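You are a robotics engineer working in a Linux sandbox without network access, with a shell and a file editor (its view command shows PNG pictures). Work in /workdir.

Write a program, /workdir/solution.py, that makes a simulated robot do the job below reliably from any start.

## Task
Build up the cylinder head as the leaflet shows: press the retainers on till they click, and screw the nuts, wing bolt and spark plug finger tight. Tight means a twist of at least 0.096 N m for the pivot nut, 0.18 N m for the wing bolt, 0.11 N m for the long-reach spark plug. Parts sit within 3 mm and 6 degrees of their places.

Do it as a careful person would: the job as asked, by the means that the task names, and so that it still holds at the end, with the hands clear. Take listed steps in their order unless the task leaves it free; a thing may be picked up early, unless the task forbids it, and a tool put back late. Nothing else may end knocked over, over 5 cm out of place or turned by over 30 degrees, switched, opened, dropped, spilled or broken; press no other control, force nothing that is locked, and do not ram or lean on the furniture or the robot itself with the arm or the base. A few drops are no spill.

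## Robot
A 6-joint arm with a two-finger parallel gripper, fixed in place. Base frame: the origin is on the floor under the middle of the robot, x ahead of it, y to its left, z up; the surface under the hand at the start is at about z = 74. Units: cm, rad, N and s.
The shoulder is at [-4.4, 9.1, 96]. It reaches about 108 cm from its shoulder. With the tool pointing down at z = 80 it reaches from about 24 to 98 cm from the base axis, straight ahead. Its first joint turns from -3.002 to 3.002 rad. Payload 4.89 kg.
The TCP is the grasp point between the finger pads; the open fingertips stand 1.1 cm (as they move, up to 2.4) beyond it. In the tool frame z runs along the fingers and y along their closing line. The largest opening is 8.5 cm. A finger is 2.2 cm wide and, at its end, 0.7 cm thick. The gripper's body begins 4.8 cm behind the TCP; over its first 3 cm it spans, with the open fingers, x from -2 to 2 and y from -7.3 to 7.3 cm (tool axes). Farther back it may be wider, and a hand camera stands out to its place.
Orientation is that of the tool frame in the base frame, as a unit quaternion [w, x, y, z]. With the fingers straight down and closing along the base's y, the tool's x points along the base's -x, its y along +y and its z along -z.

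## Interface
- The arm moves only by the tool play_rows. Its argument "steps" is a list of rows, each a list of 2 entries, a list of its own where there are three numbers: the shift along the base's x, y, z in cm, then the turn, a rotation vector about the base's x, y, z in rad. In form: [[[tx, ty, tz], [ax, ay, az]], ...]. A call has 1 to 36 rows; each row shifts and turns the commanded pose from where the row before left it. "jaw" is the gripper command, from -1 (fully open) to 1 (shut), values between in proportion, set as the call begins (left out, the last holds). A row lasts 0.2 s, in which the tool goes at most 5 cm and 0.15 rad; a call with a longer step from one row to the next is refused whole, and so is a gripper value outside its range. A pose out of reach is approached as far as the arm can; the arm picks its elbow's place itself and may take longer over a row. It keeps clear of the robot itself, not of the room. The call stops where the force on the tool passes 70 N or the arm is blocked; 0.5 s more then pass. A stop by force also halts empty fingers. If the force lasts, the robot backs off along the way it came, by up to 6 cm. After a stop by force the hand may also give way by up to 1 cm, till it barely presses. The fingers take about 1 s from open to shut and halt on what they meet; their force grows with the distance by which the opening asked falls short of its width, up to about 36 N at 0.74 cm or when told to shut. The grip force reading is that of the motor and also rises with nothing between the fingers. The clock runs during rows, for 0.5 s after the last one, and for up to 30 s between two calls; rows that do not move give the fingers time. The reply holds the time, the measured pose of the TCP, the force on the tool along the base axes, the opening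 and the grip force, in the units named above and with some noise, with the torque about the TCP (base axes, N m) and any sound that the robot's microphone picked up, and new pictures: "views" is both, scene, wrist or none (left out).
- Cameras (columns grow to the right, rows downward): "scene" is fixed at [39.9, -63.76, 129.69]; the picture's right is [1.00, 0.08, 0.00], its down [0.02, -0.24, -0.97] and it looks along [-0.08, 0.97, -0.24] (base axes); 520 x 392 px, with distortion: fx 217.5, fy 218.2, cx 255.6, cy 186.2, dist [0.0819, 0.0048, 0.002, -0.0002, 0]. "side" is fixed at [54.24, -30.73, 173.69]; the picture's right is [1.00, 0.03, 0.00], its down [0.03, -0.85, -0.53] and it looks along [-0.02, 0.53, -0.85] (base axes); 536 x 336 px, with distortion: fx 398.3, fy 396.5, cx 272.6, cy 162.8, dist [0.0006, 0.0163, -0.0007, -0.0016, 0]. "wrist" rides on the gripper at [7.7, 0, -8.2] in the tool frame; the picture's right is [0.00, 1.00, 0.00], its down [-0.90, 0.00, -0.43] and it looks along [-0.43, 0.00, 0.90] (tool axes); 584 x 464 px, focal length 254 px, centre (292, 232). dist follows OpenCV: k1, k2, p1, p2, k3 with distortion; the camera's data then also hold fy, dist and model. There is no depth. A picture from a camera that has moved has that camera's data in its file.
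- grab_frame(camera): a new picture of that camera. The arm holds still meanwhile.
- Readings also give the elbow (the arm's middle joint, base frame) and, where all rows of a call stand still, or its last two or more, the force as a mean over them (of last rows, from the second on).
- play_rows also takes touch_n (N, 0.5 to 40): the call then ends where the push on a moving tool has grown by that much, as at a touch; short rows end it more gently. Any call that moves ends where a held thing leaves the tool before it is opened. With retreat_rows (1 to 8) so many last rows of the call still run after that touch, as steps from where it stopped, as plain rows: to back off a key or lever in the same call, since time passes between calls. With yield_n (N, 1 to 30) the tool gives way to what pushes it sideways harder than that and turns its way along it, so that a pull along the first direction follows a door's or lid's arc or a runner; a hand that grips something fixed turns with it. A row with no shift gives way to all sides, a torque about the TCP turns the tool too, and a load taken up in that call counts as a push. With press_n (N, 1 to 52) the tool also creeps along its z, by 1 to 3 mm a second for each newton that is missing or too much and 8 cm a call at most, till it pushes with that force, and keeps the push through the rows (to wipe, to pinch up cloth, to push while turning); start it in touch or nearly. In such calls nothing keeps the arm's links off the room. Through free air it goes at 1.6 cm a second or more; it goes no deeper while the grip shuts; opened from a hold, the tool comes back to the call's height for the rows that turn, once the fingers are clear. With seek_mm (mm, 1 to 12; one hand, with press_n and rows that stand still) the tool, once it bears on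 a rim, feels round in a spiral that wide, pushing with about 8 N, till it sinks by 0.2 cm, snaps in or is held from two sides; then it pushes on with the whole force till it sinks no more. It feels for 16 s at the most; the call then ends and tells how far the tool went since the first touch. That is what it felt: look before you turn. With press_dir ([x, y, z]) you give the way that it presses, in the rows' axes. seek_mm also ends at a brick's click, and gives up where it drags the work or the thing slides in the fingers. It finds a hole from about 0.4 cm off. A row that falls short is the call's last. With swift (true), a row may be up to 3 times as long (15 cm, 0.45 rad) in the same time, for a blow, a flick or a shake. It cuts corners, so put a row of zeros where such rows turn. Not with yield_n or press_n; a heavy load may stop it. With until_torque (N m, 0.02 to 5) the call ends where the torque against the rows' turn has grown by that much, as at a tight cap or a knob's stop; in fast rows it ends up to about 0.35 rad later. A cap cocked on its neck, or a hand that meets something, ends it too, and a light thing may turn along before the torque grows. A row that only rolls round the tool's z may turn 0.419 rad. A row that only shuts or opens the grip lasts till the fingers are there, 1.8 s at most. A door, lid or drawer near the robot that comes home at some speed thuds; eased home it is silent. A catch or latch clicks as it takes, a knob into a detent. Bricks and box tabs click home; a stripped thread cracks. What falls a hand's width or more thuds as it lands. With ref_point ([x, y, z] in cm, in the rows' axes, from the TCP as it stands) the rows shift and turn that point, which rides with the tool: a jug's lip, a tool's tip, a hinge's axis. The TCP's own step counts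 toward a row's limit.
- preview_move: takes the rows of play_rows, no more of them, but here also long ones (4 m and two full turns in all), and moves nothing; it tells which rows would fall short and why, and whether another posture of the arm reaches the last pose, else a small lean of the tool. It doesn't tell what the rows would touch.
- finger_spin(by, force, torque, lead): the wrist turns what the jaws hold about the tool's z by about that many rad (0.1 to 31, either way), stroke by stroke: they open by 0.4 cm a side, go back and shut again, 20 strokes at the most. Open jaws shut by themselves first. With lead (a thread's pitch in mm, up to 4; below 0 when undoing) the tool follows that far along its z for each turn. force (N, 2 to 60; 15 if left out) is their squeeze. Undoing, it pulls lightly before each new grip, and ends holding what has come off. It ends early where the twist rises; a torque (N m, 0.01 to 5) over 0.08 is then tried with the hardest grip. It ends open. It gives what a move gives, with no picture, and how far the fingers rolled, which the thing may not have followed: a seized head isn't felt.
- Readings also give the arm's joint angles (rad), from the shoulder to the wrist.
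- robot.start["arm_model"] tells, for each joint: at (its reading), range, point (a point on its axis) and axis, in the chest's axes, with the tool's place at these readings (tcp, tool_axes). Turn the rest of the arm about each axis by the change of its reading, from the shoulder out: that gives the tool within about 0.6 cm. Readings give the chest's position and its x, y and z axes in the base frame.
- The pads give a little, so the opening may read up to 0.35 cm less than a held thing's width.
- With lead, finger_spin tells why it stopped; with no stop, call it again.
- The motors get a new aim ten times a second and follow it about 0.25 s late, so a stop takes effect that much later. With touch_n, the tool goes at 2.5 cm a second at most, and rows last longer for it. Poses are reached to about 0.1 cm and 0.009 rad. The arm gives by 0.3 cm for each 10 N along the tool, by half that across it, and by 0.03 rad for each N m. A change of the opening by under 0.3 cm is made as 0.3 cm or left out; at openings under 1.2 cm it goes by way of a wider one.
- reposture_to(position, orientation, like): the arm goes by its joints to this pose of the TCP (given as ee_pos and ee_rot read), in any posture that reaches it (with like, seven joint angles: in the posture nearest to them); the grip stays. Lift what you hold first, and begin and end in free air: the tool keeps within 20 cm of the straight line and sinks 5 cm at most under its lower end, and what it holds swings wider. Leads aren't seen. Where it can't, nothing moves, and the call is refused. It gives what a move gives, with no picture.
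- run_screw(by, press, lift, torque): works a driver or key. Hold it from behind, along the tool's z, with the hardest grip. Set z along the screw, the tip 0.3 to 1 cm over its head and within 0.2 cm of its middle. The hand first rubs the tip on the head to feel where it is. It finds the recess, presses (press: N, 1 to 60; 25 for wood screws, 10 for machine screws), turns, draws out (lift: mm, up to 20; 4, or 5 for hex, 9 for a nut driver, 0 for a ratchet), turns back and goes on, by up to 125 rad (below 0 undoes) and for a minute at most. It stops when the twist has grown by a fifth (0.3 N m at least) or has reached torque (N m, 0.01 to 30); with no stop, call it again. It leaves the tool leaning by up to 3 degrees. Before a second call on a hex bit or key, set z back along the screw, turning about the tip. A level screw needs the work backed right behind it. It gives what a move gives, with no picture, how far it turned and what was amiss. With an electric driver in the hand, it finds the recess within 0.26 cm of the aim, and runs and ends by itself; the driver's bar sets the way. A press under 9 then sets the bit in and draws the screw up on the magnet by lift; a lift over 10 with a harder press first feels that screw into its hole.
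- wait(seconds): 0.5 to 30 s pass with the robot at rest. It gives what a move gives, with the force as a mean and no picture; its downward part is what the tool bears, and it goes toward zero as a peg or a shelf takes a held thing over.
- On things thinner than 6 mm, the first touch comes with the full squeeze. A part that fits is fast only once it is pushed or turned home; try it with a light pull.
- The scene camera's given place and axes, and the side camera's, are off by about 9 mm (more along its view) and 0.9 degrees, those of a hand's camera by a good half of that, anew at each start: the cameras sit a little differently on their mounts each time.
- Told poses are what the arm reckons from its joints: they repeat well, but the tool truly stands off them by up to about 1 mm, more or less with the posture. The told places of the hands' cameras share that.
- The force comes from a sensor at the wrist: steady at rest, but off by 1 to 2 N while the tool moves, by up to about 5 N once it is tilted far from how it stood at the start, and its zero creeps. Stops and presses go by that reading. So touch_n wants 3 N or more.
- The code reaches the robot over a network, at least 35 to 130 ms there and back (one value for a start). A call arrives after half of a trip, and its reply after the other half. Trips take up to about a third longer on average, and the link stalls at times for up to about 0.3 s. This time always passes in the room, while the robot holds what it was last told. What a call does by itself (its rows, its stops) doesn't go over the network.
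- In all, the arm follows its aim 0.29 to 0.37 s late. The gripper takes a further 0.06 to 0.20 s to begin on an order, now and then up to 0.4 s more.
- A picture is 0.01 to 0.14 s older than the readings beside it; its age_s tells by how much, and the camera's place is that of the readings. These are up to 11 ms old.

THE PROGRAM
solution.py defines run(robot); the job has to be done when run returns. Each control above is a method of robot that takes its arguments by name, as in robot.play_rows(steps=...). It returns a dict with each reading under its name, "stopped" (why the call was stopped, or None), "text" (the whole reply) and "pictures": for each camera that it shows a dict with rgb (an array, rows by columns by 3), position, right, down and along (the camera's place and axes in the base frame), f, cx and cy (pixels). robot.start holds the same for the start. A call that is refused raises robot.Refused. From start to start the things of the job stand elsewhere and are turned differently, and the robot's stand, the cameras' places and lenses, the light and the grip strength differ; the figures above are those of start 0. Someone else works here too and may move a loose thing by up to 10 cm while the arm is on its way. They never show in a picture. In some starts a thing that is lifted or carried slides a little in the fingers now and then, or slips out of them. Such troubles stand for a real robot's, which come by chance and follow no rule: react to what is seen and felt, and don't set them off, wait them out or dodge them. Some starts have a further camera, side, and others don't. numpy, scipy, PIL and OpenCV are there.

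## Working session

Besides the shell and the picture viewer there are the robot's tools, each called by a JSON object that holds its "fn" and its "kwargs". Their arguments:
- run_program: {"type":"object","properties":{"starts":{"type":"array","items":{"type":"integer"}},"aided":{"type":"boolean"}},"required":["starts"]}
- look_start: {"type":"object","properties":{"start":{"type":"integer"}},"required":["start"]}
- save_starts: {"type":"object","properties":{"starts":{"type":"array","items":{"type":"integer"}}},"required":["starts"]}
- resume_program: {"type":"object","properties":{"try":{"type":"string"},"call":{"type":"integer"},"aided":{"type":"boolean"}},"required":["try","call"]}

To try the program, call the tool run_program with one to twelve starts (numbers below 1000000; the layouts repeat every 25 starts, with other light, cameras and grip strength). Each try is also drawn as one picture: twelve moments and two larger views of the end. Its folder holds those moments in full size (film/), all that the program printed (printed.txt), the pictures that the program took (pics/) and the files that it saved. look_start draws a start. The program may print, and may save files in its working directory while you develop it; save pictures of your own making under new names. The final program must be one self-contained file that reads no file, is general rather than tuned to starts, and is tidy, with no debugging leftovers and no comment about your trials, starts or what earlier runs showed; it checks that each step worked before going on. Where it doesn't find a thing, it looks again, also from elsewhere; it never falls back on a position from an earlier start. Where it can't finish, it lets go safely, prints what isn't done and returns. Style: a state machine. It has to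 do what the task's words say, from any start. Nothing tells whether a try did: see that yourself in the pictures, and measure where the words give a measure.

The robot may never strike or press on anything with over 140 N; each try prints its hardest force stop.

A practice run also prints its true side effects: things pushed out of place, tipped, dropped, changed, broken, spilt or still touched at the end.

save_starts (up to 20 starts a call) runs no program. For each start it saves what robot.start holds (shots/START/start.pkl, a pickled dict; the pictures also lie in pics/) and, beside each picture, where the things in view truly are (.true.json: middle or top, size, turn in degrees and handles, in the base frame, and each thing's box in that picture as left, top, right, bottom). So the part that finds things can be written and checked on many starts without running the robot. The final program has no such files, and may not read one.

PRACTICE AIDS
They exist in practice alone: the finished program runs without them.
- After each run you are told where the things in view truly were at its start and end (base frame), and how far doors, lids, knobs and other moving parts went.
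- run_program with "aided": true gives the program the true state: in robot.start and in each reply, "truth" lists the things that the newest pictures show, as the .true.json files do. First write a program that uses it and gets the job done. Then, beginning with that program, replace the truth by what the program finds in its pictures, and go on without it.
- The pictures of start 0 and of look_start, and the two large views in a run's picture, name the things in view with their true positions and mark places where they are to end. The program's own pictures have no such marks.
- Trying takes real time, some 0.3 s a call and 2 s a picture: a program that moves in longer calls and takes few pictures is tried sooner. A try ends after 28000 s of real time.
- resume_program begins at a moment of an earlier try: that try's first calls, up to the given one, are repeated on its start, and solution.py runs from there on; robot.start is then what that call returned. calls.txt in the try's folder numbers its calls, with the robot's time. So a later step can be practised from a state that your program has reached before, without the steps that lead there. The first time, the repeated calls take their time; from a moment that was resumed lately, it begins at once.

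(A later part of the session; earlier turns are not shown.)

```bash
cd /workdir; cat src/55_search.py src/58_eyes.py
```

```text
class Chart:
    """The views' edges laid onto level planes over a square of the table, to search things on."""

    def __init__(self, views, table, centre, half, cell, known=()):
        self.table, self.cell = table, cell
        self.count = fft.next_fast_len(int(2 * half / cell))
        self.corner = np.asarray(centre[:2]) - cell * self.count / 2
        self.views = [(view, view.open_area(known).astype(np.float32)) for view in views]
        self.spectra = {}

    def spectrum(self, height):
        if height not in self.spectra:
            total = np.zeros((self.count, self.count, 2), np.float32)
            weights = np.full((self.count, self.count), 0.02, np.float32)
            steps = self.cell * np.arange(self.count, dtype=np.float32)
            for view, area in self.views:
                back = inverse(view.pose)
                origin = apply(back, [*self.corner, self.table + height])
                plane = np.c_[back[:3, :2] * self.cell, origin]
                lens = np.array([[view.focal, 0, view.centre[0]], [0, view.focal, view.centre[1]], [0, 0, 1]])
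                colour, shown = (cv2.warpPerspective(image, lens @ plane, weights.shape,
                                                     flags=cv2.INTER_LINEAR | cv2.WARP_INVERSE_MAP)
                                 for image in (view.colour, area))
                x, y, z = (view.pose[:3, 3] - [*self.corner, self.table + height]).astype(np.float32)
                squared = (steps - x) ** 2 + (steps[:, None] - y) ** 2 + z ** 2
                weight = cv2.erode(shown, None) * (z ** 2 / squared) ** 2 * (900 / squared)
                weight *= origin[2] + back[2, 0] * steps + back[2, 1] * steps[:, None] > 1
                total += weight[..., None] * edge_field(colour, view.noise * view.focal * self.cell / np.sqrt(squared))
                weights += weight
            field = cv2.GaussianBlur(total / weights[..., None], (0, 0), 0.6)
            self.spectra[height] = fft.fft2(field[..., 0] + 1j * field[..., 1])
        return self.spectra[height]

    def search(self, kind, rest, period, count):
        """The likeliest poses of a thing that rests so, turned any way about the vertical."""
        shape = SHAPES[kind]
        rest = shifted(rest, -apply(rest, shape.middle) * [1, 1, 0])
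        edges = shape.edges[shape.outline(apply(inverse(rest), 500 * UP))]
        points, directions = apply(rest, edges[:, 0]), edges[:, 1] @ rest[:3, :3].T
        grade = 1.5 * self.cell
        heights = np.round(np.round(points[:, 2] / grade) * grade, 2)
        useful = np.hypot(directions[:, 0], directions[:, 1]) > 0.5
        layers = sorted(set(heights), key=lambda height: -(useful & (heights == height)).sum())[:3]
        useful &= np.isin(heights, layers)
        places = (points[:, 0] + 1j * points[:, 1]) / self.cell
        phases = -np.exp(2j * np.arctan2(directions[:, 1], directions[:, 0])) / useful.sum()
        best = np.zeros((self.count, self.count), np.float32)
        yaws = np.zeros_like(best)
        turns = max(1, int(period * abs(places).max() / 2))
        for yaw in np.arange(turns) * period / turns:
            product = 0
            for height in layers:
                chosen = useful & (heights == height)
                cells = np.round(places[chosen] * np.exp(1j * yaw))
                kernel = np.zeros(best.shape, np.complex64)
                np.add.at(kernel, (cells.imag.astype(int), cells.real.astype(int)), phases[chosen] * np.exp(2j * yaw))
                product = product + self.spectrum(height) * fft.fft2(kernel).conj()
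            match = fft.ifft2(product).real
            yaws[match > best] = yaw
            np.maximum(best, match, out=best)
        reach = int(0.9 / self.cell) * 2 + 3
        rows, columns = np.nonzero((best == cv2.dilate(best, np.ones((reach, reach)))) & (best > 0.1))
        order = np.argsort(-best[rows, columns])[:count]
        return [level(*(self.corner + self.cell * np.array([column, row])), self.table, yaws[row, column]) @ rest
                for row, column in zip(rows[order], columns[order])]


# How things rest, each with the turn after which it looks the same: first as they are laid out,
# then as they may lie after a fall.
STANDING = level(0, 0, 0)
FULL = 2 * np.pi
RESTS = {
    "head": [(STANDING, FULL)],
    "rack": [(STANDING, FULL)],
    "leaflet": [(frame(rot([0, -LEAFLET_SLOPE, 0])), FULL)],
    "cover": [(STANDING, np.pi)],
    "gasket": [(level(0, 0, STAND_HEIGHT), np.pi), (STANDING, np.pi)],
    "spring": [(STANDING, 0), (lying("spring"), np.pi)],
    "retainer": [(STANDING, 0), (lying("retainer"), np.pi)],
    "nut": [(STANDING, 60 * DEG), (lying("nut"), np.pi)],
    "rocker": [(STANDING, FULL), (lying("rocker", roll=90 * DEG), FULL)],
    "rod": [(lying("rod"), np.pi)],
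    "bolt": [(lying("bolt", 4 * DEG, 90 * DEG), FULL), (lying("bolt", 4 * DEG, 90 * DEG, 0.65), FULL)],
    "plug": [(lying("plug"), FULL), (lying("plug", lift=0.65), FULL)],
}
# Each thing's colour against the bench's: the logarithms of red over green, of blue over green,
# and of the brightness.
STEEL = (-0.1, 0.12, 0.0)
TINTS = {
    "head": (-0.11, 0.14, -0.2), "rack": (-0.29, 0.41, -0.1), "leaflet": (-0.15, 0.18, 0.5),
    "cover": (0.71, 0.12, -0.4), "gasket": (0.2, -0.11, -0.2), "spring": (-0.38, -0.16, -0.3),
    "retainer": (0.02, 0.07, -0.75), "rocker": (0.02, -0.22, -0.2), "nut": STEEL, "rod": STEEL,
    "bolt": STEEL, "plug": STEEL,
}


def tint(thing, seen):
    """The thing's colour just inside its edges, against the picture's usual colour."""
    tints = []
    for outline in seen:
        point, _, first, second = thing.shape.edges[outline.index].transpose(1, 0, 2)
        inner = np.vstack([point + 0.22 * way for way in (-unit(first + second), unit(first - second))])
        inner = inner[thing.shape.contains(inner)]
        if len(inner):
            view = outline.view
            colours = sample(view.rgb, view.project(apply(thing.pose, inner)))
            tints.append(log_colour(colours) - view.usual)
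    return np.median(tints, 0) if tints else np.full(3, 9.0)


# Turns about its own axis, in degrees, after which a thing looks much the same.
TWINS = {"head": (90, 180, 270), "rack": (180,), "cover": (90,), "gasket": (90,), "rocker": (180,),
         "nut": (20, 40), "bolt": (30, 60, 90, 120, 150), "plug": (30,)}
# The least merit of a true find.
MERITS = {"head": 0.45, "rack": 0.45, "leaflet": 0.4, "cover": 0.35, "gasket": 0.25, "spring": 0.15,
          "retainer": 0.25, "nut": 0.12, "rocker": 0.22, "rod": 0.25, "bolt": 0.22, "plug": 0.2}


def resting(thing, spread):
    """The doubt about a thing that stands or lies on something."""
    axis = thing.pose[:3, 2]
    if thing.kind == "leaflet":
        return Doubt(thing.pose, thing.pose[:3, 3], (2 * spread, 2 * spread, 0.2), (0, 0.03, 0.1 * spread),
                     rot(azimuth(axis) * UP))
    if thing.kind in SHAFTS and abs(axis[2]) > 0.7:
        return Doubt(thing.pose, thing.pose[:3, 3], (0.05, 0.05, 0.1), (0.025, 0.025, 0.15 * (thing.kind != "rod")))
    yaw = min(0.15, 1.2 * spread / thing.shape.radius)
    if abs(axis[2]) < 0.7:
        return Doubt(thing.pose, thing.middle, (spread, spread, 0.2), (0.15, 0.06, yaw), rot(azimuth(axis) * UP))
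    return Doubt(thing.pose, thing.middle, (spread, spread, 0.04),
                 (0, 0, 0 if thing.kind in ("spring", "retainer") else yaw))


class Eyes:
    """Takes pictures with the wrist camera and finds things in them."""

    def __init__(self, arm, bench):
        self.arm, self.bench = arm, bench
        self.camera = Camera()

    def snap(self):
        picture = self.arm.picture()
        return View(self.camera, picture, self.arm.pose, self.arm.width)

    def best_views(self, thing, views, count=5):
        """The nearest views that show most of the thing."""
        def distance(view):
            return np.linalg.norm(view.pose[:3, 3] - thing.middle)

        views = sorted((view for view in views if view.inside(view.project(thing.middle), 0)), key=distance)
        seen = outlines(thing, views[:2 * count], self.bench.things)
        seen.sort(key=lambda outline: distance(outline.view) / outline.share)
        return [outline.view for outline in seen[:count]]

    def settle(self, thing, views, spread, twins=False):
        """Fits a thing at rest, if asked also turned to its look-alike poses. Gives its likeness."""
        starts = [thing.pose]
        if twins:
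            starts += [thing.pose @ level(0, 0, 0, turn * DEG) for turn in TWINS.get(thing.kind, ())]
            if thing.kind in ("bolt", "plug") and not thing.upright:
                starts += [turned(pose, np.pi * UP, thing.middle) for pose in starts]
        results = []
        for thing.pose in starts:
            results.append((fit(thing, views, self.bench.things, resting(thing, spread)), thing.pose))
        best, thing.pose = max(results, key=lambda result: result[0])
        return best

    def merit(self, thing, views):
        """How sure it is that the thing stands there, by its edges and its colour."""
        seen = outlines(thing, views, self.bench.things)
        if len(seen) < 2:
            return 0.0
        merit = likeness(seen, thing.pose[None])[0]
        if thing.kind != "head":
            merit *= np.exp(-0.5 * (((tint(thing, seen) - TINTS[thing.kind]) / (0.16, 0.16, 0.6)) ** 2).sum())
        return merit

    def find(self, kinds, views, centre, half, cell, fallen=False):
        """Searches a square of the table for one thing for each entry of kinds, and adds those that
        it finds to the bench. Gives them."""
        if not kinds:
            return []
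        chart = Chart(views, self.bench.table, centre, half, cell, self.bench.things)
        candidates = []
        for kind in sorted(set(kinds)):
            for rest, period in RESTS[kind][:None if fallen else 1]:
                for pose in chart.search(kind, rest, period, 3 + 3 * kinds.count(kind)):
                    thing = Thing(kind, pose)
                    close = self.best_views(thing, views)
                    self.settle(thing, close, 1.2 * cell)
                    candidates.append((self.merit(thing, close) / MERITS[kind], thing, close))
        wanted, found = list(kinds), []
        for merit, thing, close in sorted(candidates, key=lambda entry: -entry[0] * entry[1].shape.radius ** 0.5):
            if merit > 1 and thing.kind in wanted and self.bench.distance(thing.middle[None])[0] > 0.4:
                self.settle(thing, close, cell, twins=True)
                wanted.remove(thing.kind)
                found.append(thing)
                self.bench.things.append(thing)
        return found

    def find_at(self, thing, views):
        """Adds the thing to the bench if the views show it about where its pose is."""
        close = self.best_views(thing, views)
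        self.settle(thing, close, 0.2, twins=True)
        if self.merit(thing, close) > MERITS[thing.kind]:
            self.bench.things.append(thing)

    def confirm(self, thing, views):
        """Fits a thing to close views. Tells whether the newest of them shows it there."""
        self.settle(thing, views, 0.25, twins=True)
        return likeness(outlines(thing, views[-1:], self.bench.things), thing.pose[None])[0] > 0.3

    def in_hand(self, part, held, hold):
        """The pose of the held part in the tool frame, as a picture shows it now."""
        view = self.snap()
        seen = Thing(part.kind, view.tool @ held)
        swivel = 0.04 if part.kind in SHAFTS else 0.015
        fit(seen, [view], [], Doubt(seen.pose, apply(seen.pose, hold.point), (0.12, 0.04, 0.1),
                                    (0.008, swivel, 0.008), view.tool[:3, :3]))
        return inverse(view.tool) @ seen.pose

    def inspect(self, part, views):
        """Fits a part that has been put on. Gives its likeness."""
        yaw = 0.05 * (part.kind in ("rocker", "gasket", "cover"))
        doubt = Doubt(part.pose, part.middle, (0.15, 0.15, 0.2), (0.02, 0.02, yaw))
        starts = [part.pose @ level(0, 0, 0, turn * DEG) for turn in (0, *TWINS[part.kind])] if part.kind in WRENCHES else [part.pose]
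        results = []
        for part.pose in starts:
            doubt = Doubt(part.pose, part.middle, (0.15, 0.15, 0.2), (0.02, 0.02, 0.15 if part.kind in WRENCHES else yaw))
            results.append((fit(part, views, self.bench.things, doubt), part.pose))
        best, part.pose = max(results, key=lambda result: result[0])
        return best

    def raise_bench(self, rise):
        """Corrects the height of all that was seen, and the camera's place along the tool."""
        self.camera.offset[:3] -= rise * self.camera.mount[2, :3]
        self.bench.table += rise
        for thing in self.bench.things:
            thing.pose = shifted(thing.pose, rise * UP)
```

```bash
cd /workdir; cat src/60_job.py
```

```text
# ---------------------------------------------------------------------------------------------
# The job
# ---------------------------------------------------------------------------------------------

TABLE_GUESS = 74.0
ANY_WAY = 15 * DEG
STROKE_END = 2.7
MOST_SETBACKS = 8


class Step:
    """A part and its place on the head. Its foot clears everything at 'clear', has to find its way
    in at 'entry', comes to rest at 'rests' (or up to 'slack' higher) and is home at 'ends'."""

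    def __init__(self, kind, at, clear, entry, rests, slack, ends, period=ANY_WAY):
        self.kind, self.at, self.period = kind, at, period
        self.clear, self.entry, self.rests, self.slack, self.ends = clear, entry, rests, slack, ends


STEPS = (
    [Step("spring", (VALVE_X, y), STUD_TOP, 13.5, 10.03, 0.6, 10.03) for y in SIDES]
    + [Step("retainer", (VALVE_X, y), STUD_TOP, 13.5, 12.2, 0.6, 12.13) for y in SIDES]
    + [Step("rod", (SOCKET_X, y), STUD_TOP, 10.6, 3.45, 1.0, 3.45) for y in SIDES]
    + [Step("rocker", (0, y), STUD_TOP, STUD_TOP, 13.6, 0.6, 13.6, FULL) for y in SIDES]
    + [Step("nut", (0, y), STUD_TOP, STUD_TOP, 15.65, 0.5, 15.0) for y in SIDES]
    + [Step("gasket", (0, 0), 16.3, 11.0, 10.9, 0.5, 10.03, np.pi),
       Step("cover", (0, 0), 16.3, 10.9, 10.3, 0.28, 10.3, np.pi),
       Step("bolt", (0, 0), 18.4, 18.4, 11.4, 0.4, 10.75),
       Step("plug", PLUG_HOLE, 8.5, 8.5, 7.15, 0.6, 6.55)])
NAMES = {"spring": "valve spring", "retainer": "spring retainer", "rod": "push rod", "rocker": "rocker arm",
         "nut": "pivot nut", "gasket": "cover gasket", "cover": "rocker cover", "bolt": "wing bolt",
         "plug": "spark plug"}
LARGE = ("head", "rack", "cover", "gasket")


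class Wrench:
    """How the fingers turn a threaded part: their tips' height over the table, their opening
    between strokes, the turn of a stroke, the most strokes, the twist to end at, and their tilt."""

    def __init__(self, tips, opening, stroke, strokes, twist, tilt=0.0):
        self.tips, self.opening, self.tilt = tips, opening, tilt
        self.stroke, self.strokes, self.twist = stroke, strokes, twist


# The plug is run down by its insulator and tightened by its hexagon, which is close to the cover.
WRENCHES = {
    "nut": [Wrench(15.3, 2.8, 300 * DEG, 13, 0.2)],
    "bolt": [Wrench(19.5, 4.6, 180 * DEG, 19, 0.33)],
    "plug": [Wrench(12.75, 2.1, 305 * DEG, 7, 0.06), Wrench(9.5, 3.2, 56 * DEG, 6, 0.25, 12 * DEG)],
}

# Where the camera looks down from, in the head's frame, and how the hand is turned there.
SURVEY_HEIGHT = 30.0
SURVEY_SPOTS = ([(x, y, 0) for x, row in ((-25, (15, -15, -40)), (-5, (-40, -15, 15)), (12, (15, -15, -40)))
                 for y in row]
                + [(10, -50, 90), (10, -28, 90), (10, -8, 90), (10, 18, -90),
                   (-15, 18, -90), (-15, -8, -90), (-15, -28, -90), (-15, -48, 90)])
WORK_AREA = ((-3, -15, 0), 52)


class State(enum.Enum):
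    ORIENT = enum.auto()
    SURVEY = enum.auto()
    CHOOSE = enum.auto()
    SEARCH = enum.auto()
    FETCH = enum.auto()
    PUT = enum.auto()
    FASTEN = enum.auto()
    CHECK = enum.auto()
    RECOVER = enum.auto()
    FINISH = enum.auto()
    DONE = enum.auto()


class Job:
    """The state machine. Each state is the method of its name, and gives the next state."""

    def __init__(self, robot):
        self.arm = Arm(robot)
        self.bench = Bench(TABLE_GUESS)
        self.planner = Planner(self.arm, self.bench)
        self.eyes = Eyes(self.arm, self.bench)
        self.steps = list(STEPS)
        self.views = []
        self.part = self.grasp = self.place = None
        self.held = None
        self.lost = None
        self.setback, self.setbacks = None, 0
        self.resume = State.ORIENT

    def run(self):
        state = State.ORIENT
        while state is not State.DONE:
            try:
                state = getattr(self, state.name.lower())()
            except Setback as setback:
                self.setback, self.setbacks = setback, self.setbacks + 1
                state = State.RECOVER if self.setbacks < MOST_SETBACKS else State.FINISH

    # ----- Moving and looking -----

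    def travel(self, goal, opening=MAX_OPENING):
        self.arm.play(self.planner.route(goal, opening), rest=1, jaw=self.arm.jaw(opening))

    def carry(self, goal):
        load = apply(self.held, self.part.points())
        self.arm.play(self.planner.route(goal, self.arm.width, [self.part], load), rest=1)

    def look_from(self, pose, opening=MAX_OPENING):
        self.travel(pose, opening)
        return self.eyes.snap()

    def look_down(self, point, yaw, opening=MAX_OPENING):
        return self.look_from(self.planner.viewpoint(point, yaw, opening), opening)

    def tour(self, origin, spots):
        yaw = azimuth(origin[:3, 0])
        return [self.look_down(apply(origin, (x, y, SURVEY_HEIGHT)), yaw + turn * DEG) for x, y, turn in spots]

    def look_round(self, point, rolls):
        """Views with the hand straight over a point and the camera on several sides of it."""
        straight = self.arm.kinematics.solve([frame(hand(0), point)])[2][0]
        rolls = sorted(rolls, reverse=self.arm.roll > 0)
        return [self.look_from(frame(hand(straight - roll * DEG), point)) for roll in rolls]

    def missing(self):
        """The kinds of the things that the job needs and whose places are not known."""
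        needed = collections.Counter([step.kind for step in STEPS] + ["head", "rack"])
        return list((needed - collections.Counter(thing.kind for thing in self.bench.things)).elements())

    def take_stock(self, views, centre, half, fallen):
        """Adds to the bench the missing things that the views show."""
        bench, eyes = self.bench, self.eyes
        eyes.find([kind for kind in self.missing() if kind in LARGE], views, centre, half, 0.35, fallen)
        if bench.all("gasket") and not bench.all("stand"):
            bench.things.append(Thing("stand", shifted(bench.all("gasket")[0].pose, -STAND_HEIGHT * UP)))
        for kind in SHAFTS:
            for place in self.rack_holes(kind):
                if kind in self.missing():
                    eyes.find_at(Thing(kind, place.pose), views)
        eyes.find([kind for kind in self.missing() if kind not in LARGE], views, centre, half, 0.18, fallen)

    def feel_table(self):
        """Touches the table lightly: pictures alone leave its height open by a centimetre or so."""
        spot = self.planner.free_spots(2.0, self.arm.pose[:3, 3])[0]
        touching = frame(hand(azimuth(spot)), spot + fingertip(1.0) * UP)
        self.travel(shifted(touching, APPROACH * UP), 1.0)
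        self.arm.feel(shifted(touching, 2 * UP), 0.4)
        if not self.arm.feel(shifted(touching, -2.2 * UP)):
            raise Setback("the table is not where the pictures show it")
        self.eyes.raise_bench(self.arm.pose[2, 3] - touching[2, 3])
        self.arm.slide(APPROACH * UP)

    # ----- Places -----

    def seat(self):
        """The place of the present step's part."""
        step = self.steps[0]
        pose = self.bench.head.pose @ level(*step.at, step.rests)
        if step.kind == "bolt":
            pose[:2, 3] = apply(self.bench.all("cover")[0].pose, (0, 0, 8))[:2]
        return Place("seat", pose, step.period, step.clear - step.rests, step.entry - step.rests, step.slack)

    def rack_holes(self, kind):
        """The rack's free holes for a part of that kind."""
        foot = 1.1 if kind == "plug" else 0.0
        poses = [rack.pose @ level(*at, foot) for rack in self.bench.all("rack") for at in RACK_HOLES.get(kind, ())]
        return [Place("rack", pose, ANY_WAY, 3 - foot, 3 - foot, 0.8) for pose in poses
                if all(gap(pose, other.pose) > 0.6 or not other.upright for other in self.bench.all(kind))]

    def plan(self):
        """Chooses a grasp, and where to bring the part with it: to its seat if that can be done,
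        else into the rack or to a spot on the table from where it can."""
        planner, part = self.planner, self.part
        goals = [self.seat()] + ([] if part.upright else self.rack_holes(part.kind))
        found = (planner.choose(part, planner.grasps(part, True)[:12], goals)
                 or planner.choose_rest(part, planner.grasps(part, False), goals))
        if found is None:
            raise Setback(f"the {NAMES[part.kind]} cannot be taken where it is")
        self.grasp, self.place = found

    # ----- States -----

    def orient(self):
        """Looks over the bench from high up till it has found the head and the leaflet behind it."""
        arm, bench, eyes = self.arm, self.bench, self.eyes
        first, height = azimuth(arm.pose[:3, 3]), max(arm.pose[2, 3], TABLE_GUESS + 38)
        further = sorted(np.arange(-60, 61, 30) * DEG, key=lambda bearing: abs(bearing - first))
        self.views = [eyes.snap()]
        for bearing in [first] + further[1:]:
            side = -DEG if bearing > 0 else DEG
            self.views += [self.look_from(frame(hand(bearing + side * yaw),
                                                radius * heading(bearing + side * aside) + height * UP))
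                           for radius, aside, yaw in ((55, 0, 0), (70, 10, 60))]
            bench.things = []
            bench.table = calibrate(eyes.camera, self.views) or TABLE_GUESS
            if (eyes.find(["head"], self.views, 65 * heading(bearing), 50, 0.4)
                    and eyes.find(["leaflet"], self.views, bench.head.middle, 60, 0.7)):
                head, leaflet = bench.things
                head.pose = max((head.pose @ level(0, 0, 0, k * np.pi / 2) for k in range(4)),
                                key=lambda pose: pose[:3, 0] @ leaflet.pose[:3, 0])
                return State.SURVEY
        raise Setback("the cylinder head was not found")

    def survey(self):
        """Looks at the whole work area, learns how the camera sits, and finds all things."""
        bench, eyes = self.bench, self.eyes
        head, leaflet = bench.things
        views = self.tour(head.pose, SURVEY_SPOTS)
        close = self.look_round(apply(head.pose, (0, 0, STUD_TOP + 6)), (-135, -45, 45, 135))
        table = calibrate(eyes.camera, self.views + views + close) or bench.table
        leaflet.pose, bench.table = shifted(leaflet.pose, (table - bench.table) * UP), table
        eyes.settle(leaflet, eyes.best_views(leaflet, self.views + views), 1.0)
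        self.views, bench.things = [], [leaflet]
        self.take_stock(views + close, apply(head.pose, WORK_AREA[0]), WORK_AREA[1], False)
        if not bench.all("head"):
            raise Setback("the cylinder head was not found")
        eyes.settle(bench.head, close, 0.1)
        bench.outline_area()
        self.feel_table()
        self.resume, self.setbacks = State.CHOOSE, 0
        return State.SEARCH if self.missing() else State.CHOOSE

    def choose(self):
        """Takes the nearest part for the leaflet's next step."""
        if not self.steps:
            return State.FINISH
        parts = self.bench.loose(self.steps[0].kind)
        if not parts:
            return State.SEARCH
        if self.part not in parts:
            self.part = min(parts, key=lambda part: gap(part.pose, self.bench.head.pose))
        return State.FETCH

    def search(self):
        """Looks for what is missing round where it was last, or else over the whole work area."""
        head = self.bench.head.pose
        if self.lost is None:
            origin = head @ level(*(6 * heading(2.4 * self.setbacks)))
            self.take_stock(self.tour(origin, SURVEY_SPOTS), apply(head, WORK_AREA[0]), WORK_AREA[1], True)
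            if not self.bench.loose(self.steps[0].kind):
                raise Setback(f"the {NAMES[self.steps[0].kind]} was not found")
            return State.CHOOSE
        origin, self.lost = frame(head[:3, :3], (*self.lost[:2], self.bench.table)), None
        views = self.tour(origin, [(-8, 6, -45), (-8, -6, 45), (2, -9, 90), (2, 9, -90)])
        self.take_stock(views, origin[:3, 3], 24, True)
        return State.CHOOSE

    def lose(self, point):
        self.bench.things.remove(self.part)
        self.part, self.held, self.lost = None, None, point
        return State.SEARCH

    def fetch(self):
        """Looks at the part from above and from close by, grips it and lifts it."""
        arm, part = self.arm, self.part
        self.plan()
        above = part.middle + (part.top - part.middle[2] + 15) * UP
        views = [self.look_down(above, tilt_and_yaw(self.grasp.pose)[1], self.grasp.opening)]
        while True:
            if not self.eyes.confirm(part, views):
                return self.lose(part.middle)
            self.plan()
            ready = shifted(self.grasp.pose, APPROACH * UP)
            if len(views) > 3 or len(views) > 1 and len(line(arm.pose, ready, 0.7)) <= 2:
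                break
            views.append(self.look_from(ready, self.grasp.opening))
        self.travel(ready, self.grasp.opening)
        touched = any(arm.feel(shifted(self.grasp.pose, rise * UP), step) for rise, step in ((1, 0.4), (0, 0.15)))
        if touched:
            if arm.pose[2, 3] > self.grasp.pose[2, 3] + 0.25:
                raise Setback(f"the fingers met something beside the {NAMES[part.kind]}")
            arm.slide(0.12 * UP)
        arm.set_jaws(0)
        if not max(0.2, self.grasp.hold.width - 0.8) < arm.width < self.grasp.hold.width + 0.5:
            raise Setback(f"the fingers did not close on the {NAMES[part.kind]}")
        self.held = self.grasp.centred(inverse(arm.pose) @ part.pose)
        arm.slide((part.bottom < self.bench.table + 3) * 0 * UP + 4 * UP, 0.5)
        return State.PUT

    def put(self):
        """Carries the part over its place, lowers it in, and lets go unless it is to be turned."""
        arm, part, place = self.arm, self.part, self.place
        poses = self.planner.placements(part, self.grasp, self.held, place)
        if not poses:
            raise Setback(f"there is no room to put the {NAMES[part.kind]} down")
        self.carry(shifted(poses[0], (place.clear + HOVER) * UP) @ inverse(self.held))
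        arm.sounds = []
        self.insert(poses[0])
        part.pose = poses[0] if place.name != "table" else shifted(poses[0], (self.bench.table - Thing(part.kind, poses[0]).bottom) * UP)
        self.held = None
        if place.name == "seat" and part.kind in WRENCHES and arm.pose[2, 2] < -0.98:
            return State.FASTEN
        arm.set_jaws(self.grasp.release)
        arm.slide(-RETREAT * arm.pose[:3, 2], 0.7)
        return State.FASTEN if place.name == "seat" else State.FETCH

    def insert(self, pose):
        """Lowers the held part to the pose; where it meets a rim, tries again a little aside."""
        arm, height = self.arm, self.place.entry

        def tool(aside, rise):
            return shifted(pose, aside + rise * UP) @ inverse(self.held)

        for radius in (0.12, 0.22, 0.35):
            self.held = self.eyes.in_hand(self.part, self.held, self.grasp.hold)
            for aside in [0 * UP] + [radius * heading(k * 60 * DEG + 5 * radius) for k in (0, 3, 1, 4, 2, 5)]:
                for rise, step in ((height + 0.7, 0.4), (height + 0.3, 0.2), (-0.6, 0.12)):
                    if arm.feel(tool(aside, rise), step):
                        break
                height = (arm.pose @ self.held)[2, 3] - pose[2, 3]
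                if height < self.place.slack:
                    return
                arm.slide(0.9 * UP, 0.3)
        raise Setback(f"the {NAMES[self.part.kind]} did not go into its place")

    def fasten(self):
        if self.part.kind == "retainer":
            self.press()
        for wrench in WRENCHES.get(self.part.kind, ()):
            tight = self.screw(wrench)
            if not tight and wrench is WRENCHES[self.part.kind][-1]:
                raise Setback(f"the {NAMES[self.part.kind]} did not get tight")
        return State.CHECK

    def press(self):
        """Pushes the retainer down its stem with the fingertips till it clicks."""
        arm = self.arm
        top = self.part.pose[:3, 3] + 1.07 * UP
        touching = frame(hand(tilt_and_yaw(arm.pose)[1]), top + fingertip(1.1) * UP)
        arm.set_jaws(1.1)
        arm.go(shifted(touching, 1.2 * UP))
        unloaded = arm.force[2]
        arm.feel(shifted(touching, -0.5 * UP))
        while not arm.heard("snap") and abs(arm.force[2] - unloaded) < 52 and arm.pose[2, 3] > touching[2, 3] - 0.8:
            arm.slide(-0.25 * UP, 0.13, rest=2)
        arm.slide(6 * UP, 0.7)

    def screw(self, wrench):
        """Turns the part in strokes. Tells whether it took the wrench's twist."""
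        arm, axis = self.arm, self.part.pose[:3, 3]
        tips = np.r_[axis[:2], self.bench.table + wrench.tips]
        if wrench.tilt:
            beside = azimuth(self.bench.head.pose[:3, 1]) + wrench.stroke / 2
            rotation = hand(beside, wrench.tilt)
        else:
            rotation = hand(tilt_and_yaw(arm.pose)[1] if arm.opening == 0 else azimuth(axis))
        start = frame(rotation, tips - fingertip(2.0) * rotation[:, 2])
        if wrench.tilt:
            start = shifted(start, (axis - (start[:3, 3] + 1.9 * rotation[:, 2])) * [1, 1, 0])
        if arm.opening > 0:
            self.travel(shifted(start, 6 * UP), wrench.opening)
            if arm.feel(shifted(start, 1 * UP), 0.3) or arm.feel(start, 0.2):
                raise Setback(f"the fingers did not get round the {NAMES[self.part.kind]}")
        unloaded = arm.twist(4)
        tight = False
        for _ in range(wrench.strokes):
            arm.set_jaws(0)
            if arm.width < 0.2:
                raise Setback(f"the {NAMES[self.part.kind]} is not on its thread")
            tight = self.wind(wrench, wrench.stroke if wrench.tilt else STROKE_END - arm.roll, unloaded)
            arm.set_jaws(wrench.opening)
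            if tight:
                break
            arm.turn(-wrench.stroke, axis if wrench.tilt else arm.pose[:3, 3], 0.14 if wrench.tilt else 0.4)
            arm.go(start if wrench.tilt else frame(hand(tilt_and_yaw(arm.pose)[1]), start[:3, 3]))
        arm.slide(6 * UP, 0.8)
        return tight

    def wind(self, wrench, angle, unloaded):
        """One stroke: quickly till the part resists, then bit by bit. Tells whether it is tight."""
        arm, end, careful = self.arm, self.arm.roll + angle, 0
        while end - arm.roll > 0.08:
            pivot = self.part.pose[:3, 3] if wrench.tilt else arm.pose[:3, 3]
            if not careful:
                stopped = arm.turn(end - arm.roll, pivot, 0.05 if wrench.tilt else 0.3, until_torque=0.06)
                careful = 10 * stopped
                continue
            twist = arm.twist() - unloaded
            if twist > wrench.twist and arm.twist(3) - unloaded > wrench.twist:
                return True
            careful -= twist < 0.05
            arm.turn(0.035 if twist > wrench.twist / 2 else 0.06, pivot, 0.1)
        return False

    def check(self):
        """Looks whether the part sits where it should."""
        part, step = self.part, self.steps[0]
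        part.pose = shifted(part.pose, (self.bench.table + step.ends - part.pose[2, 3]) * UP)
        goal = part.pose
        point = np.r_[part.middle[:2], max(part.top, self.bench.table + STUD_TOP) + 6]
        views = self.look_round(point, (-50, 50) if part.kind != "plug" else (-90, 0))
        self.eyes.inspect(part, views)
        part.pose = goal if part.kind != "cover" else part.pose
        part.fitted = True
        self.steps.pop(0)
        self.setbacks = 0
        return State.CHOOSE

    def recover(self):
        """Gets the hand clear after a setback, and takes the step up again."""
        arm = self.arm
        if isinstance(self.setback, Slip) and self.held is not None:
            point = apply(arm.pose @ self.held, self.part.shape.middle)
            arm.slide(3 * UP)
            return self.lose(point)
        if self.held is not None:
            arm.slide(max(2.0, self.place.pose[2, 3] + self.place.clear + HOVER - (arm.pose @ self.held)[2, 3]) * UP, 0.5)
            return State.PUT
        arm.set_jaws(max(arm.opening, arm.width + 0.8))
        arm.slide(APPROACH * UP, 0.7)
        return self.resume

    def finish(self):
        """Takes the hand clear, and tells what is not done."""
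        self.arm.slide(max(0, self.bench.table + 34 - self.arm.pose[2, 3]) * UP, 2.0)
        if self.steps:
            print(f"Not done, as {self.setback}:", ", ".join(NAMES[step.kind] for step in self.steps))
        return State.DONE


def run(robot):
    Job(robot).run()
```

```bash
cd /workdir; cat dev/log.py dev/aidlib.py dev/rlib.py dev/plan_test.py; ls dev runs
```

```text
import pickle,time,traceback,os
np.set_printoptions(precision=2,suppress=True,linewidth=200)
def f2(v): return '('+','.join('%.2f'%x for x in np.ravel(v))+')'
class Dev(Job):
    def __init__(s,robot):
        super().__init__(robot)
        s.out=open('log.txt','w'); s.n=0; s.truth=[]; s.saved=[]; s.notes=[]
        arm,eyes=s.arm,s.eyes
        call=arm.call
        def logged(rows,**o):
            s.n+=1
            try: return call(rows,**o)
            finally:
                r=arm.reply
                if 'views' in o: s.truth=r.get('truth',[])
                s.out.write('    #%d t%.0f n%d %s p%s w%.2f f%s tq%.2f r%.2f %s %s\n'%(s.n,r['t'],len(rows),o or '',f2(arm.pose[:3,3]),arm.width,f2(arm.force),r['torque'][2],arm.roll,(r['stopped'] or '')[:45],[l for l in r['text'].splitlines() if l.startswith('heard')] or ''))
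                if 'heard' in r['text'] and 'snap' not in r['text']: s.note([l for l in r['text'].splitlines() if l.startswith('heard')][0])
        arm.call=logged
        snap=eyes.snap
        def snapped():
            v=snap(); v.n=s.n
            s.saved.append(dict(n=s.n,state=s.state,pic={k:(cv2.imencode('.jpg',x,[cv2.IMWRITE_JPEG_QUALITY,97,cv2.IMWRITE_JPEG_SAMPLING_FACTOR,cv2.IMWRITE_JPEG_SAMPLING_FACTOR_444])[1] if k=='rgb' else x) for k,x in arm.reply['pictures']['wrist'].items()},pose=arm.pose.copy(),width=arm.width,truth=s.truth,offset=eyes.camera.offset.copy(),table=s.bench.table,
                things=[(t.kind,t.pose.copy(),t.fitted,t is s.part) for t in s.bench.things],held=None if s.held is None else s.held.copy()))
            return v
        eyes.snap=snapped
        ih=eyes.in_hand
        def in_hand(part,held,hold):
            new=ih(part,held,hold); d=new[:3,3]-held[:3,3]
            s.log('HAND %s change%s rot%s prior-err %s err %s'%(part.kind,f2(d),f2(rotvec(new[:3,:3]@held[:3,:3].T)/DEG),s.err(Thing(part.kind,arm.pose@held),arm.pose),s.err(Thing(part.kind,arm.pose@new),arm.pose)))
            return new
        eyes.in_hand=in_hand
        cf=eyes.confirm
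        def confirm(t,views):
            m=t.middle; ok=cf(t,views)
            s.log('CONF %s %s like %.2f moved%s err %s'%(t.kind,ok,likeness(outlines(t,views[-1:],s.bench.things),t.pose[None])[0],f2(t.middle-m),s.err(t)))
            return ok
        eyes.confirm=confirm
        ins=eyes.inspect
        def inspect(t,views):
            p=t.pose; l=ins(t,views); H=s.bench.head.pose
            s.log('INSP %s like %.2f off%s rot%s err %s truth %s'%(t.kind,l,f2((t.pose[:3,3]-p[:3,3])@H[:3,:3]),f2(rotvec(t.pose[:3,:3]@p[:3,:3].T)/DEG),s.err(t),s.raw(t)))
            return l
        eyes.inspect=inspect
    def match(s,t):
        c=[x for x in s.truth if KIND.get(x['name'].split()[0])==t.kind]
        return min(c,key=lambda x:np.linalg.norm(np.array(x['centre'])-t.middle)) if c else None
    def raw(s,t):
        x=s.match(t)
        return x and '%s y%.0f t%.0f'%(x['centre'],x['yaw'],x['tilt'])
    def err(s,t,tool=None):
        x=s.match(t)
        if not x: return '-'
        m=t.shape.middle.copy()
        if t.kind=='rocker': m[0]=0.05
        d=apply(t.pose,m)-x['centre']
        if tool is not None: d=d@tool[:3,:3]
        return '%s tilt %.0f/%.0f'%(f2(d),np.degrees(np.arccos(np.clip(t.pose[2,2],-1,1))),x['tilt'])
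    def log(s,text): s.out.write(text+'\n'); s.out.flush()
    def note(s,text): s.log('NOTE '+text); s.notes.append('#%d %s'%(s.n,text))
    def plan(s):
        t0=time.process_time(); super().plan(); g=s.grasp
        s.log('PLAN %s -> %s hold %d tilt %.0f open %.1f cost %.1f cpu %.1f'%(s.part.kind,s.place.name,HOLDS[s.part.kind].index(g.hold),np.degrees(np.arccos(-g.pose[2,2])),g.opening,g.cost,time.process_time()-t0))
    def insert(s,pose):
        n=s.n
        try: super().insert(pose)
        finally:
            if s.held is not None:
                d=(s.arm.pose@s.held)[:3,3]-pose[:3,3]
                s.log('INS %s %s calls %d d%s'%(s.part.kind,s.place.name,s.n-n,f2(d)))
                if s.n-n>9: s.notes.append('%s/%s %d calls'%(s.part.kind,s.place.name,s.n-n))
    def take_stock(s,views,*a):
        before=list(s.bench.things); super().take_stock(views,*a)
        s.log('STOCK '+'; '.join('%s %.2f %s'%(t.kind,s.eyes.merit(t,s.eyes.best_views(t,views)) if t.kind!='stand' else 0,f2(t.middle)) for t in s.bench.things if t not in before)+' MISSING %s'%s.missing())
    def feel_table(s):
        z=s.bench.table; super().feel_table(); s.log('TABLE %.2f -> %.2f head %s yaw %.2f cam %s'%(z,s.bench.table,f2(s.bench.head.pose[:3,3]),azimuth(s.bench.head.pose[:3,0])/DEG,f2(s.eyes.camera.offset*[1,1,1,57,57,57])))
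    def run(s):
        for st in State:
            name=st.name.lower()
            if hasattr(s,name):
                def wrapped(f=getattr(s,name),name=name):
                    s.state=name; s.log('== %s #%d %s cpu %.0f'%(name,s.n,s.steps[0].kind if s.steps else '',time.process_time()))
                    if name=='search': s.note('search '+s.steps[0].kind)
                    try: return f()
                    except Setback as e: s.note('%s(%s): %s'%(name,s.steps[0].kind if s.steps else '',e)); raise
                setattr(s,name,wrapped)
        try: super().run()
        except Exception: traceback.print_exc(limit=-3); s.log(traceback.format_exc())
        finally:
            pickle.dump(s.saved,open('views.pkl','wb')); s.out.close()
            print('left',len(s.steps),'calls',s.n,'cpu %.0f'%time.process_time(),'|',' | '.join(s.notes)[:700])
def run(robot): Dev(robot).run()
KIND={'green':'spring','push':'rod','rocker':'rocker','cork':'gasket','red':'cover','spring':'retainer','pivot':'nut','wing':'bolt','long-reach':'plug','cylinder':'leaflet'}
def truth_thing(t):
    kind=KIND[t['name'].split()[0]]; c=np.array(t['centre'],float); yaw=t['yaw']*DEG; tilt=t['tilt']*DEG
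    if kind=='leaflet':
        a=yaw+np.pi/2
        return Thing(kind,frame(rot(a*UP)@rot([0,-LEAFLET_SLOPE,0]),np.r_[c[:2],74]-9.65*heading(a)))
    if kind in('bolt','plug'): R=rot(yaw*UP)@rot([tilt,0,0])
    elif t['tilt']>20: R=rot(yaw*UP)@rot([tilt,0,0])
    elif kind in('rocker','gasket','cover'): R=rot((yaw+np.pi/2)*UP)
    else: R=rot(yaw*UP)
    th=Thing(kind,frame(R,c))
    mid=th.shape.middle.copy()
    if kind=='rocker': mid[0]=0.05
    th.pose=frame(R,c-R@mid)
    if th.upright and abs(th.pose[2,3]-74)<0.12: th.pose[2,3]=74
    return th
def fixtures(things):
    rods=[t for t in things if t['name']=='push rod']
    a=(rods[0]['yaw']+90)*DEG; R=rot(a*UP)
    r1=max([R.T@np.array(t['centre']) for t in rods],key=lambda v:v[1])
    H=frame(R,np.r_[(R@(r1-[8,-22,0]))[:2],74])
    return [Thing('head',H),Thing('rack',H@level(8,-29.4,0)),Thing('stand',H@level(-7,21,0))]
import sys,pickle,glob,time,os; sys.path.insert(0,'dev')
for f in sorted(glob.glob('src/[1-9]*.py'))+['dev/aidlib.py']: exec(compile(open(f).read(),f,'exec'))
exec(open('dev/vlib.py').read().split("def overlay")[1].join(["def overlay",""]).split("def others")[0])
np.set_printoptions(precision=2,suppress=True,linewidth=200)
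def rundir(r): return glob.glob('runs/%s'%r)[0] if '_' in r else r
_c={}
def recs(r):
    if r not in _c: _c.clear(); _c[r]=pickle.load(open('runs/%s/views.pkl'%r,'rb'))
    return _c[r]
def view(r,n,offset=None):
    R=recs(r); d=[x for x in R if x['n']==n][0]; cam=Camera()
    for x in R:
        if x['n']<=n:
            p=x['pic']; cam.mounts.append(inverse(x['pose'])@frame(Rotation.from_matrix(np.array([p['right'],p['down'],p['along']]).T).as_matrix(),p['position']))
    p=dict(d['pic']); p['rgb']=cv2.imdecode(p['rgb'],1)
    v=View(cam,p,d['pose'],d['width']); cam.offset=d['offset'].copy() if offset is None else offset
    v.n=n; v.truth=d['truth']; v.held=d['held']; v.state=d['state']; v.table=d['table']; v.things=[]; v.part=None; v.width=d['width']
    for k,pose,fitted,me in d['things']:
        t=Thing(k,pose); t.fitted=fitted; v.things.append(t)
        if me: v.part=t
    if v.held is not None and v.part: v.part.pose=v.tool@v.held
    return v
def show(items,cols=3,R=None,S=1,all=False):
    ims=[]
    for r,n in items:
        v=view(r,n); T=v.things if all or v.part is None else [v.part]
        im=overlay(v,T,v.things,None if R is None else v.part.middle,R or 0,S,1.15)
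        cv2.putText(im,'%s #%d'%(r[-6:],n),(4,14),0,.5,(255,255,0),1); ims.append(im)
    grid(ims,cols)
import sys,time,pickle; sys.path.insert(0,'dev')
import glob
for f in sorted(glob.glob('src/[1-9]*.py'))+['dev/aidlib.py']: exec(compile(open(f).read(),f,'exec'))
from m3 import truth
class Rb: pass
def setup(i):
    rb=Rb(); rb.start=pickle.load(open(f'shots/{i}/start.pkl','rb'))
    J=Job(rb); b=J.bench; T=truth(i)
    b.things=fixtures(T)+[truth_thing(t) for t in T]
    if not b.all('leaflet'): b.things.append(Thing('leaflet',b.head.pose@level(20.2,-2,0)@frame(rot([0,-LEAFLET_SLOPE,0]))))
    b.outline_area(); return J
if __name__=='__main__':
  for i in range(int(sys.argv[1]),int(sys.argv[2])):
    J=setup(i); b=J.bench; out=[]; t0=time.time()
    while J.steps:
        st=J.steps[0]
        if J.choose() is State.SEARCH: out.append('MISSING '+st.kind); J.steps.pop(0); continue
        p=J.part; hist=[]
        for k in range(4):
            try: J.plan()
            except Setback as e: hist.append('NONE'); break
            g=J.grasp; held=inverse(g.pose)@p.pose
            pose=J.planner.placements(p,g,held,J.place)[0]
            J.arm.pose=shifted(g.pose,4*UP); J.arm.width=g.hold.width
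            try: J.planner.route(shifted(pose,(J.place.clear+HOVER)*UP)@inverse(held),g.hold.width,[p],apply(held,p.points()))
            except Setback: hist.append('NOROUTE')
            room=J.planner.room([pose@inverse(held)],g.release,[p],[(0,0)])[0]
            hist.append('%s(h%d t%.0f c%.1f%s)'%(J.place.name,HOLDS[p.kind].index(g.hold),np.degrees(np.arccos(-g.pose[2,2])),g.cost,' room%.2f'%room if room<.45 else ''))
            p.pose=pose if J.place.name!='table' else shifted(pose,-.4*UP)
            if J.place.name=='seat': break
        if len(hist)>1+(p.kind=='bolt') or 'NO' in ''.join(hist) or 'room' in ''.join(hist): out.append(p.kind+':'+'>'.join(hist))
        p.pose=b.head.pose@level(*st.at,st.ends); p.fitted=True; J.steps.pop(0)
    print(i,'%.1fs'%(time.time()-t0),out,flush=True)
dev:
aidlib.py
ba.py
build.sh
cal_test.py
collect.py
crops.py
dims.py
find_test.py
lay.py
log.py
m1.py
m2.py
m3.py
m4.py
old_bench.py
orth.py
plan_test.py
pr.sh
rlib.py
src_v0
tools.py
vlib.py
x1.py
x10.py
x11.py
x12.py
x2.py
x20.py
x3.py
x4.py
x5.py
x6.py
x7.py
x8.py
x9.py
xbase.py

runs:
002_start1
004_start1
005_start1
006_start0
007_start1
008_start1
009_start1
010_start1
011_start1
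012_start1
013_start1
014_start15
015_start15
016_start15
017_start15
018_start15
019_start15
020_start15
021_start15
022_start15
023_start15
024_start15
025_start15
026_start15
027_start100
027_start101
028_start100
029_start101
029_start102
029_start103
029_start104
029_start105
029_start106
029_start107
029_start108
029_start109
029_start110
029_start111
029_start125
030_start5
031_start5
```

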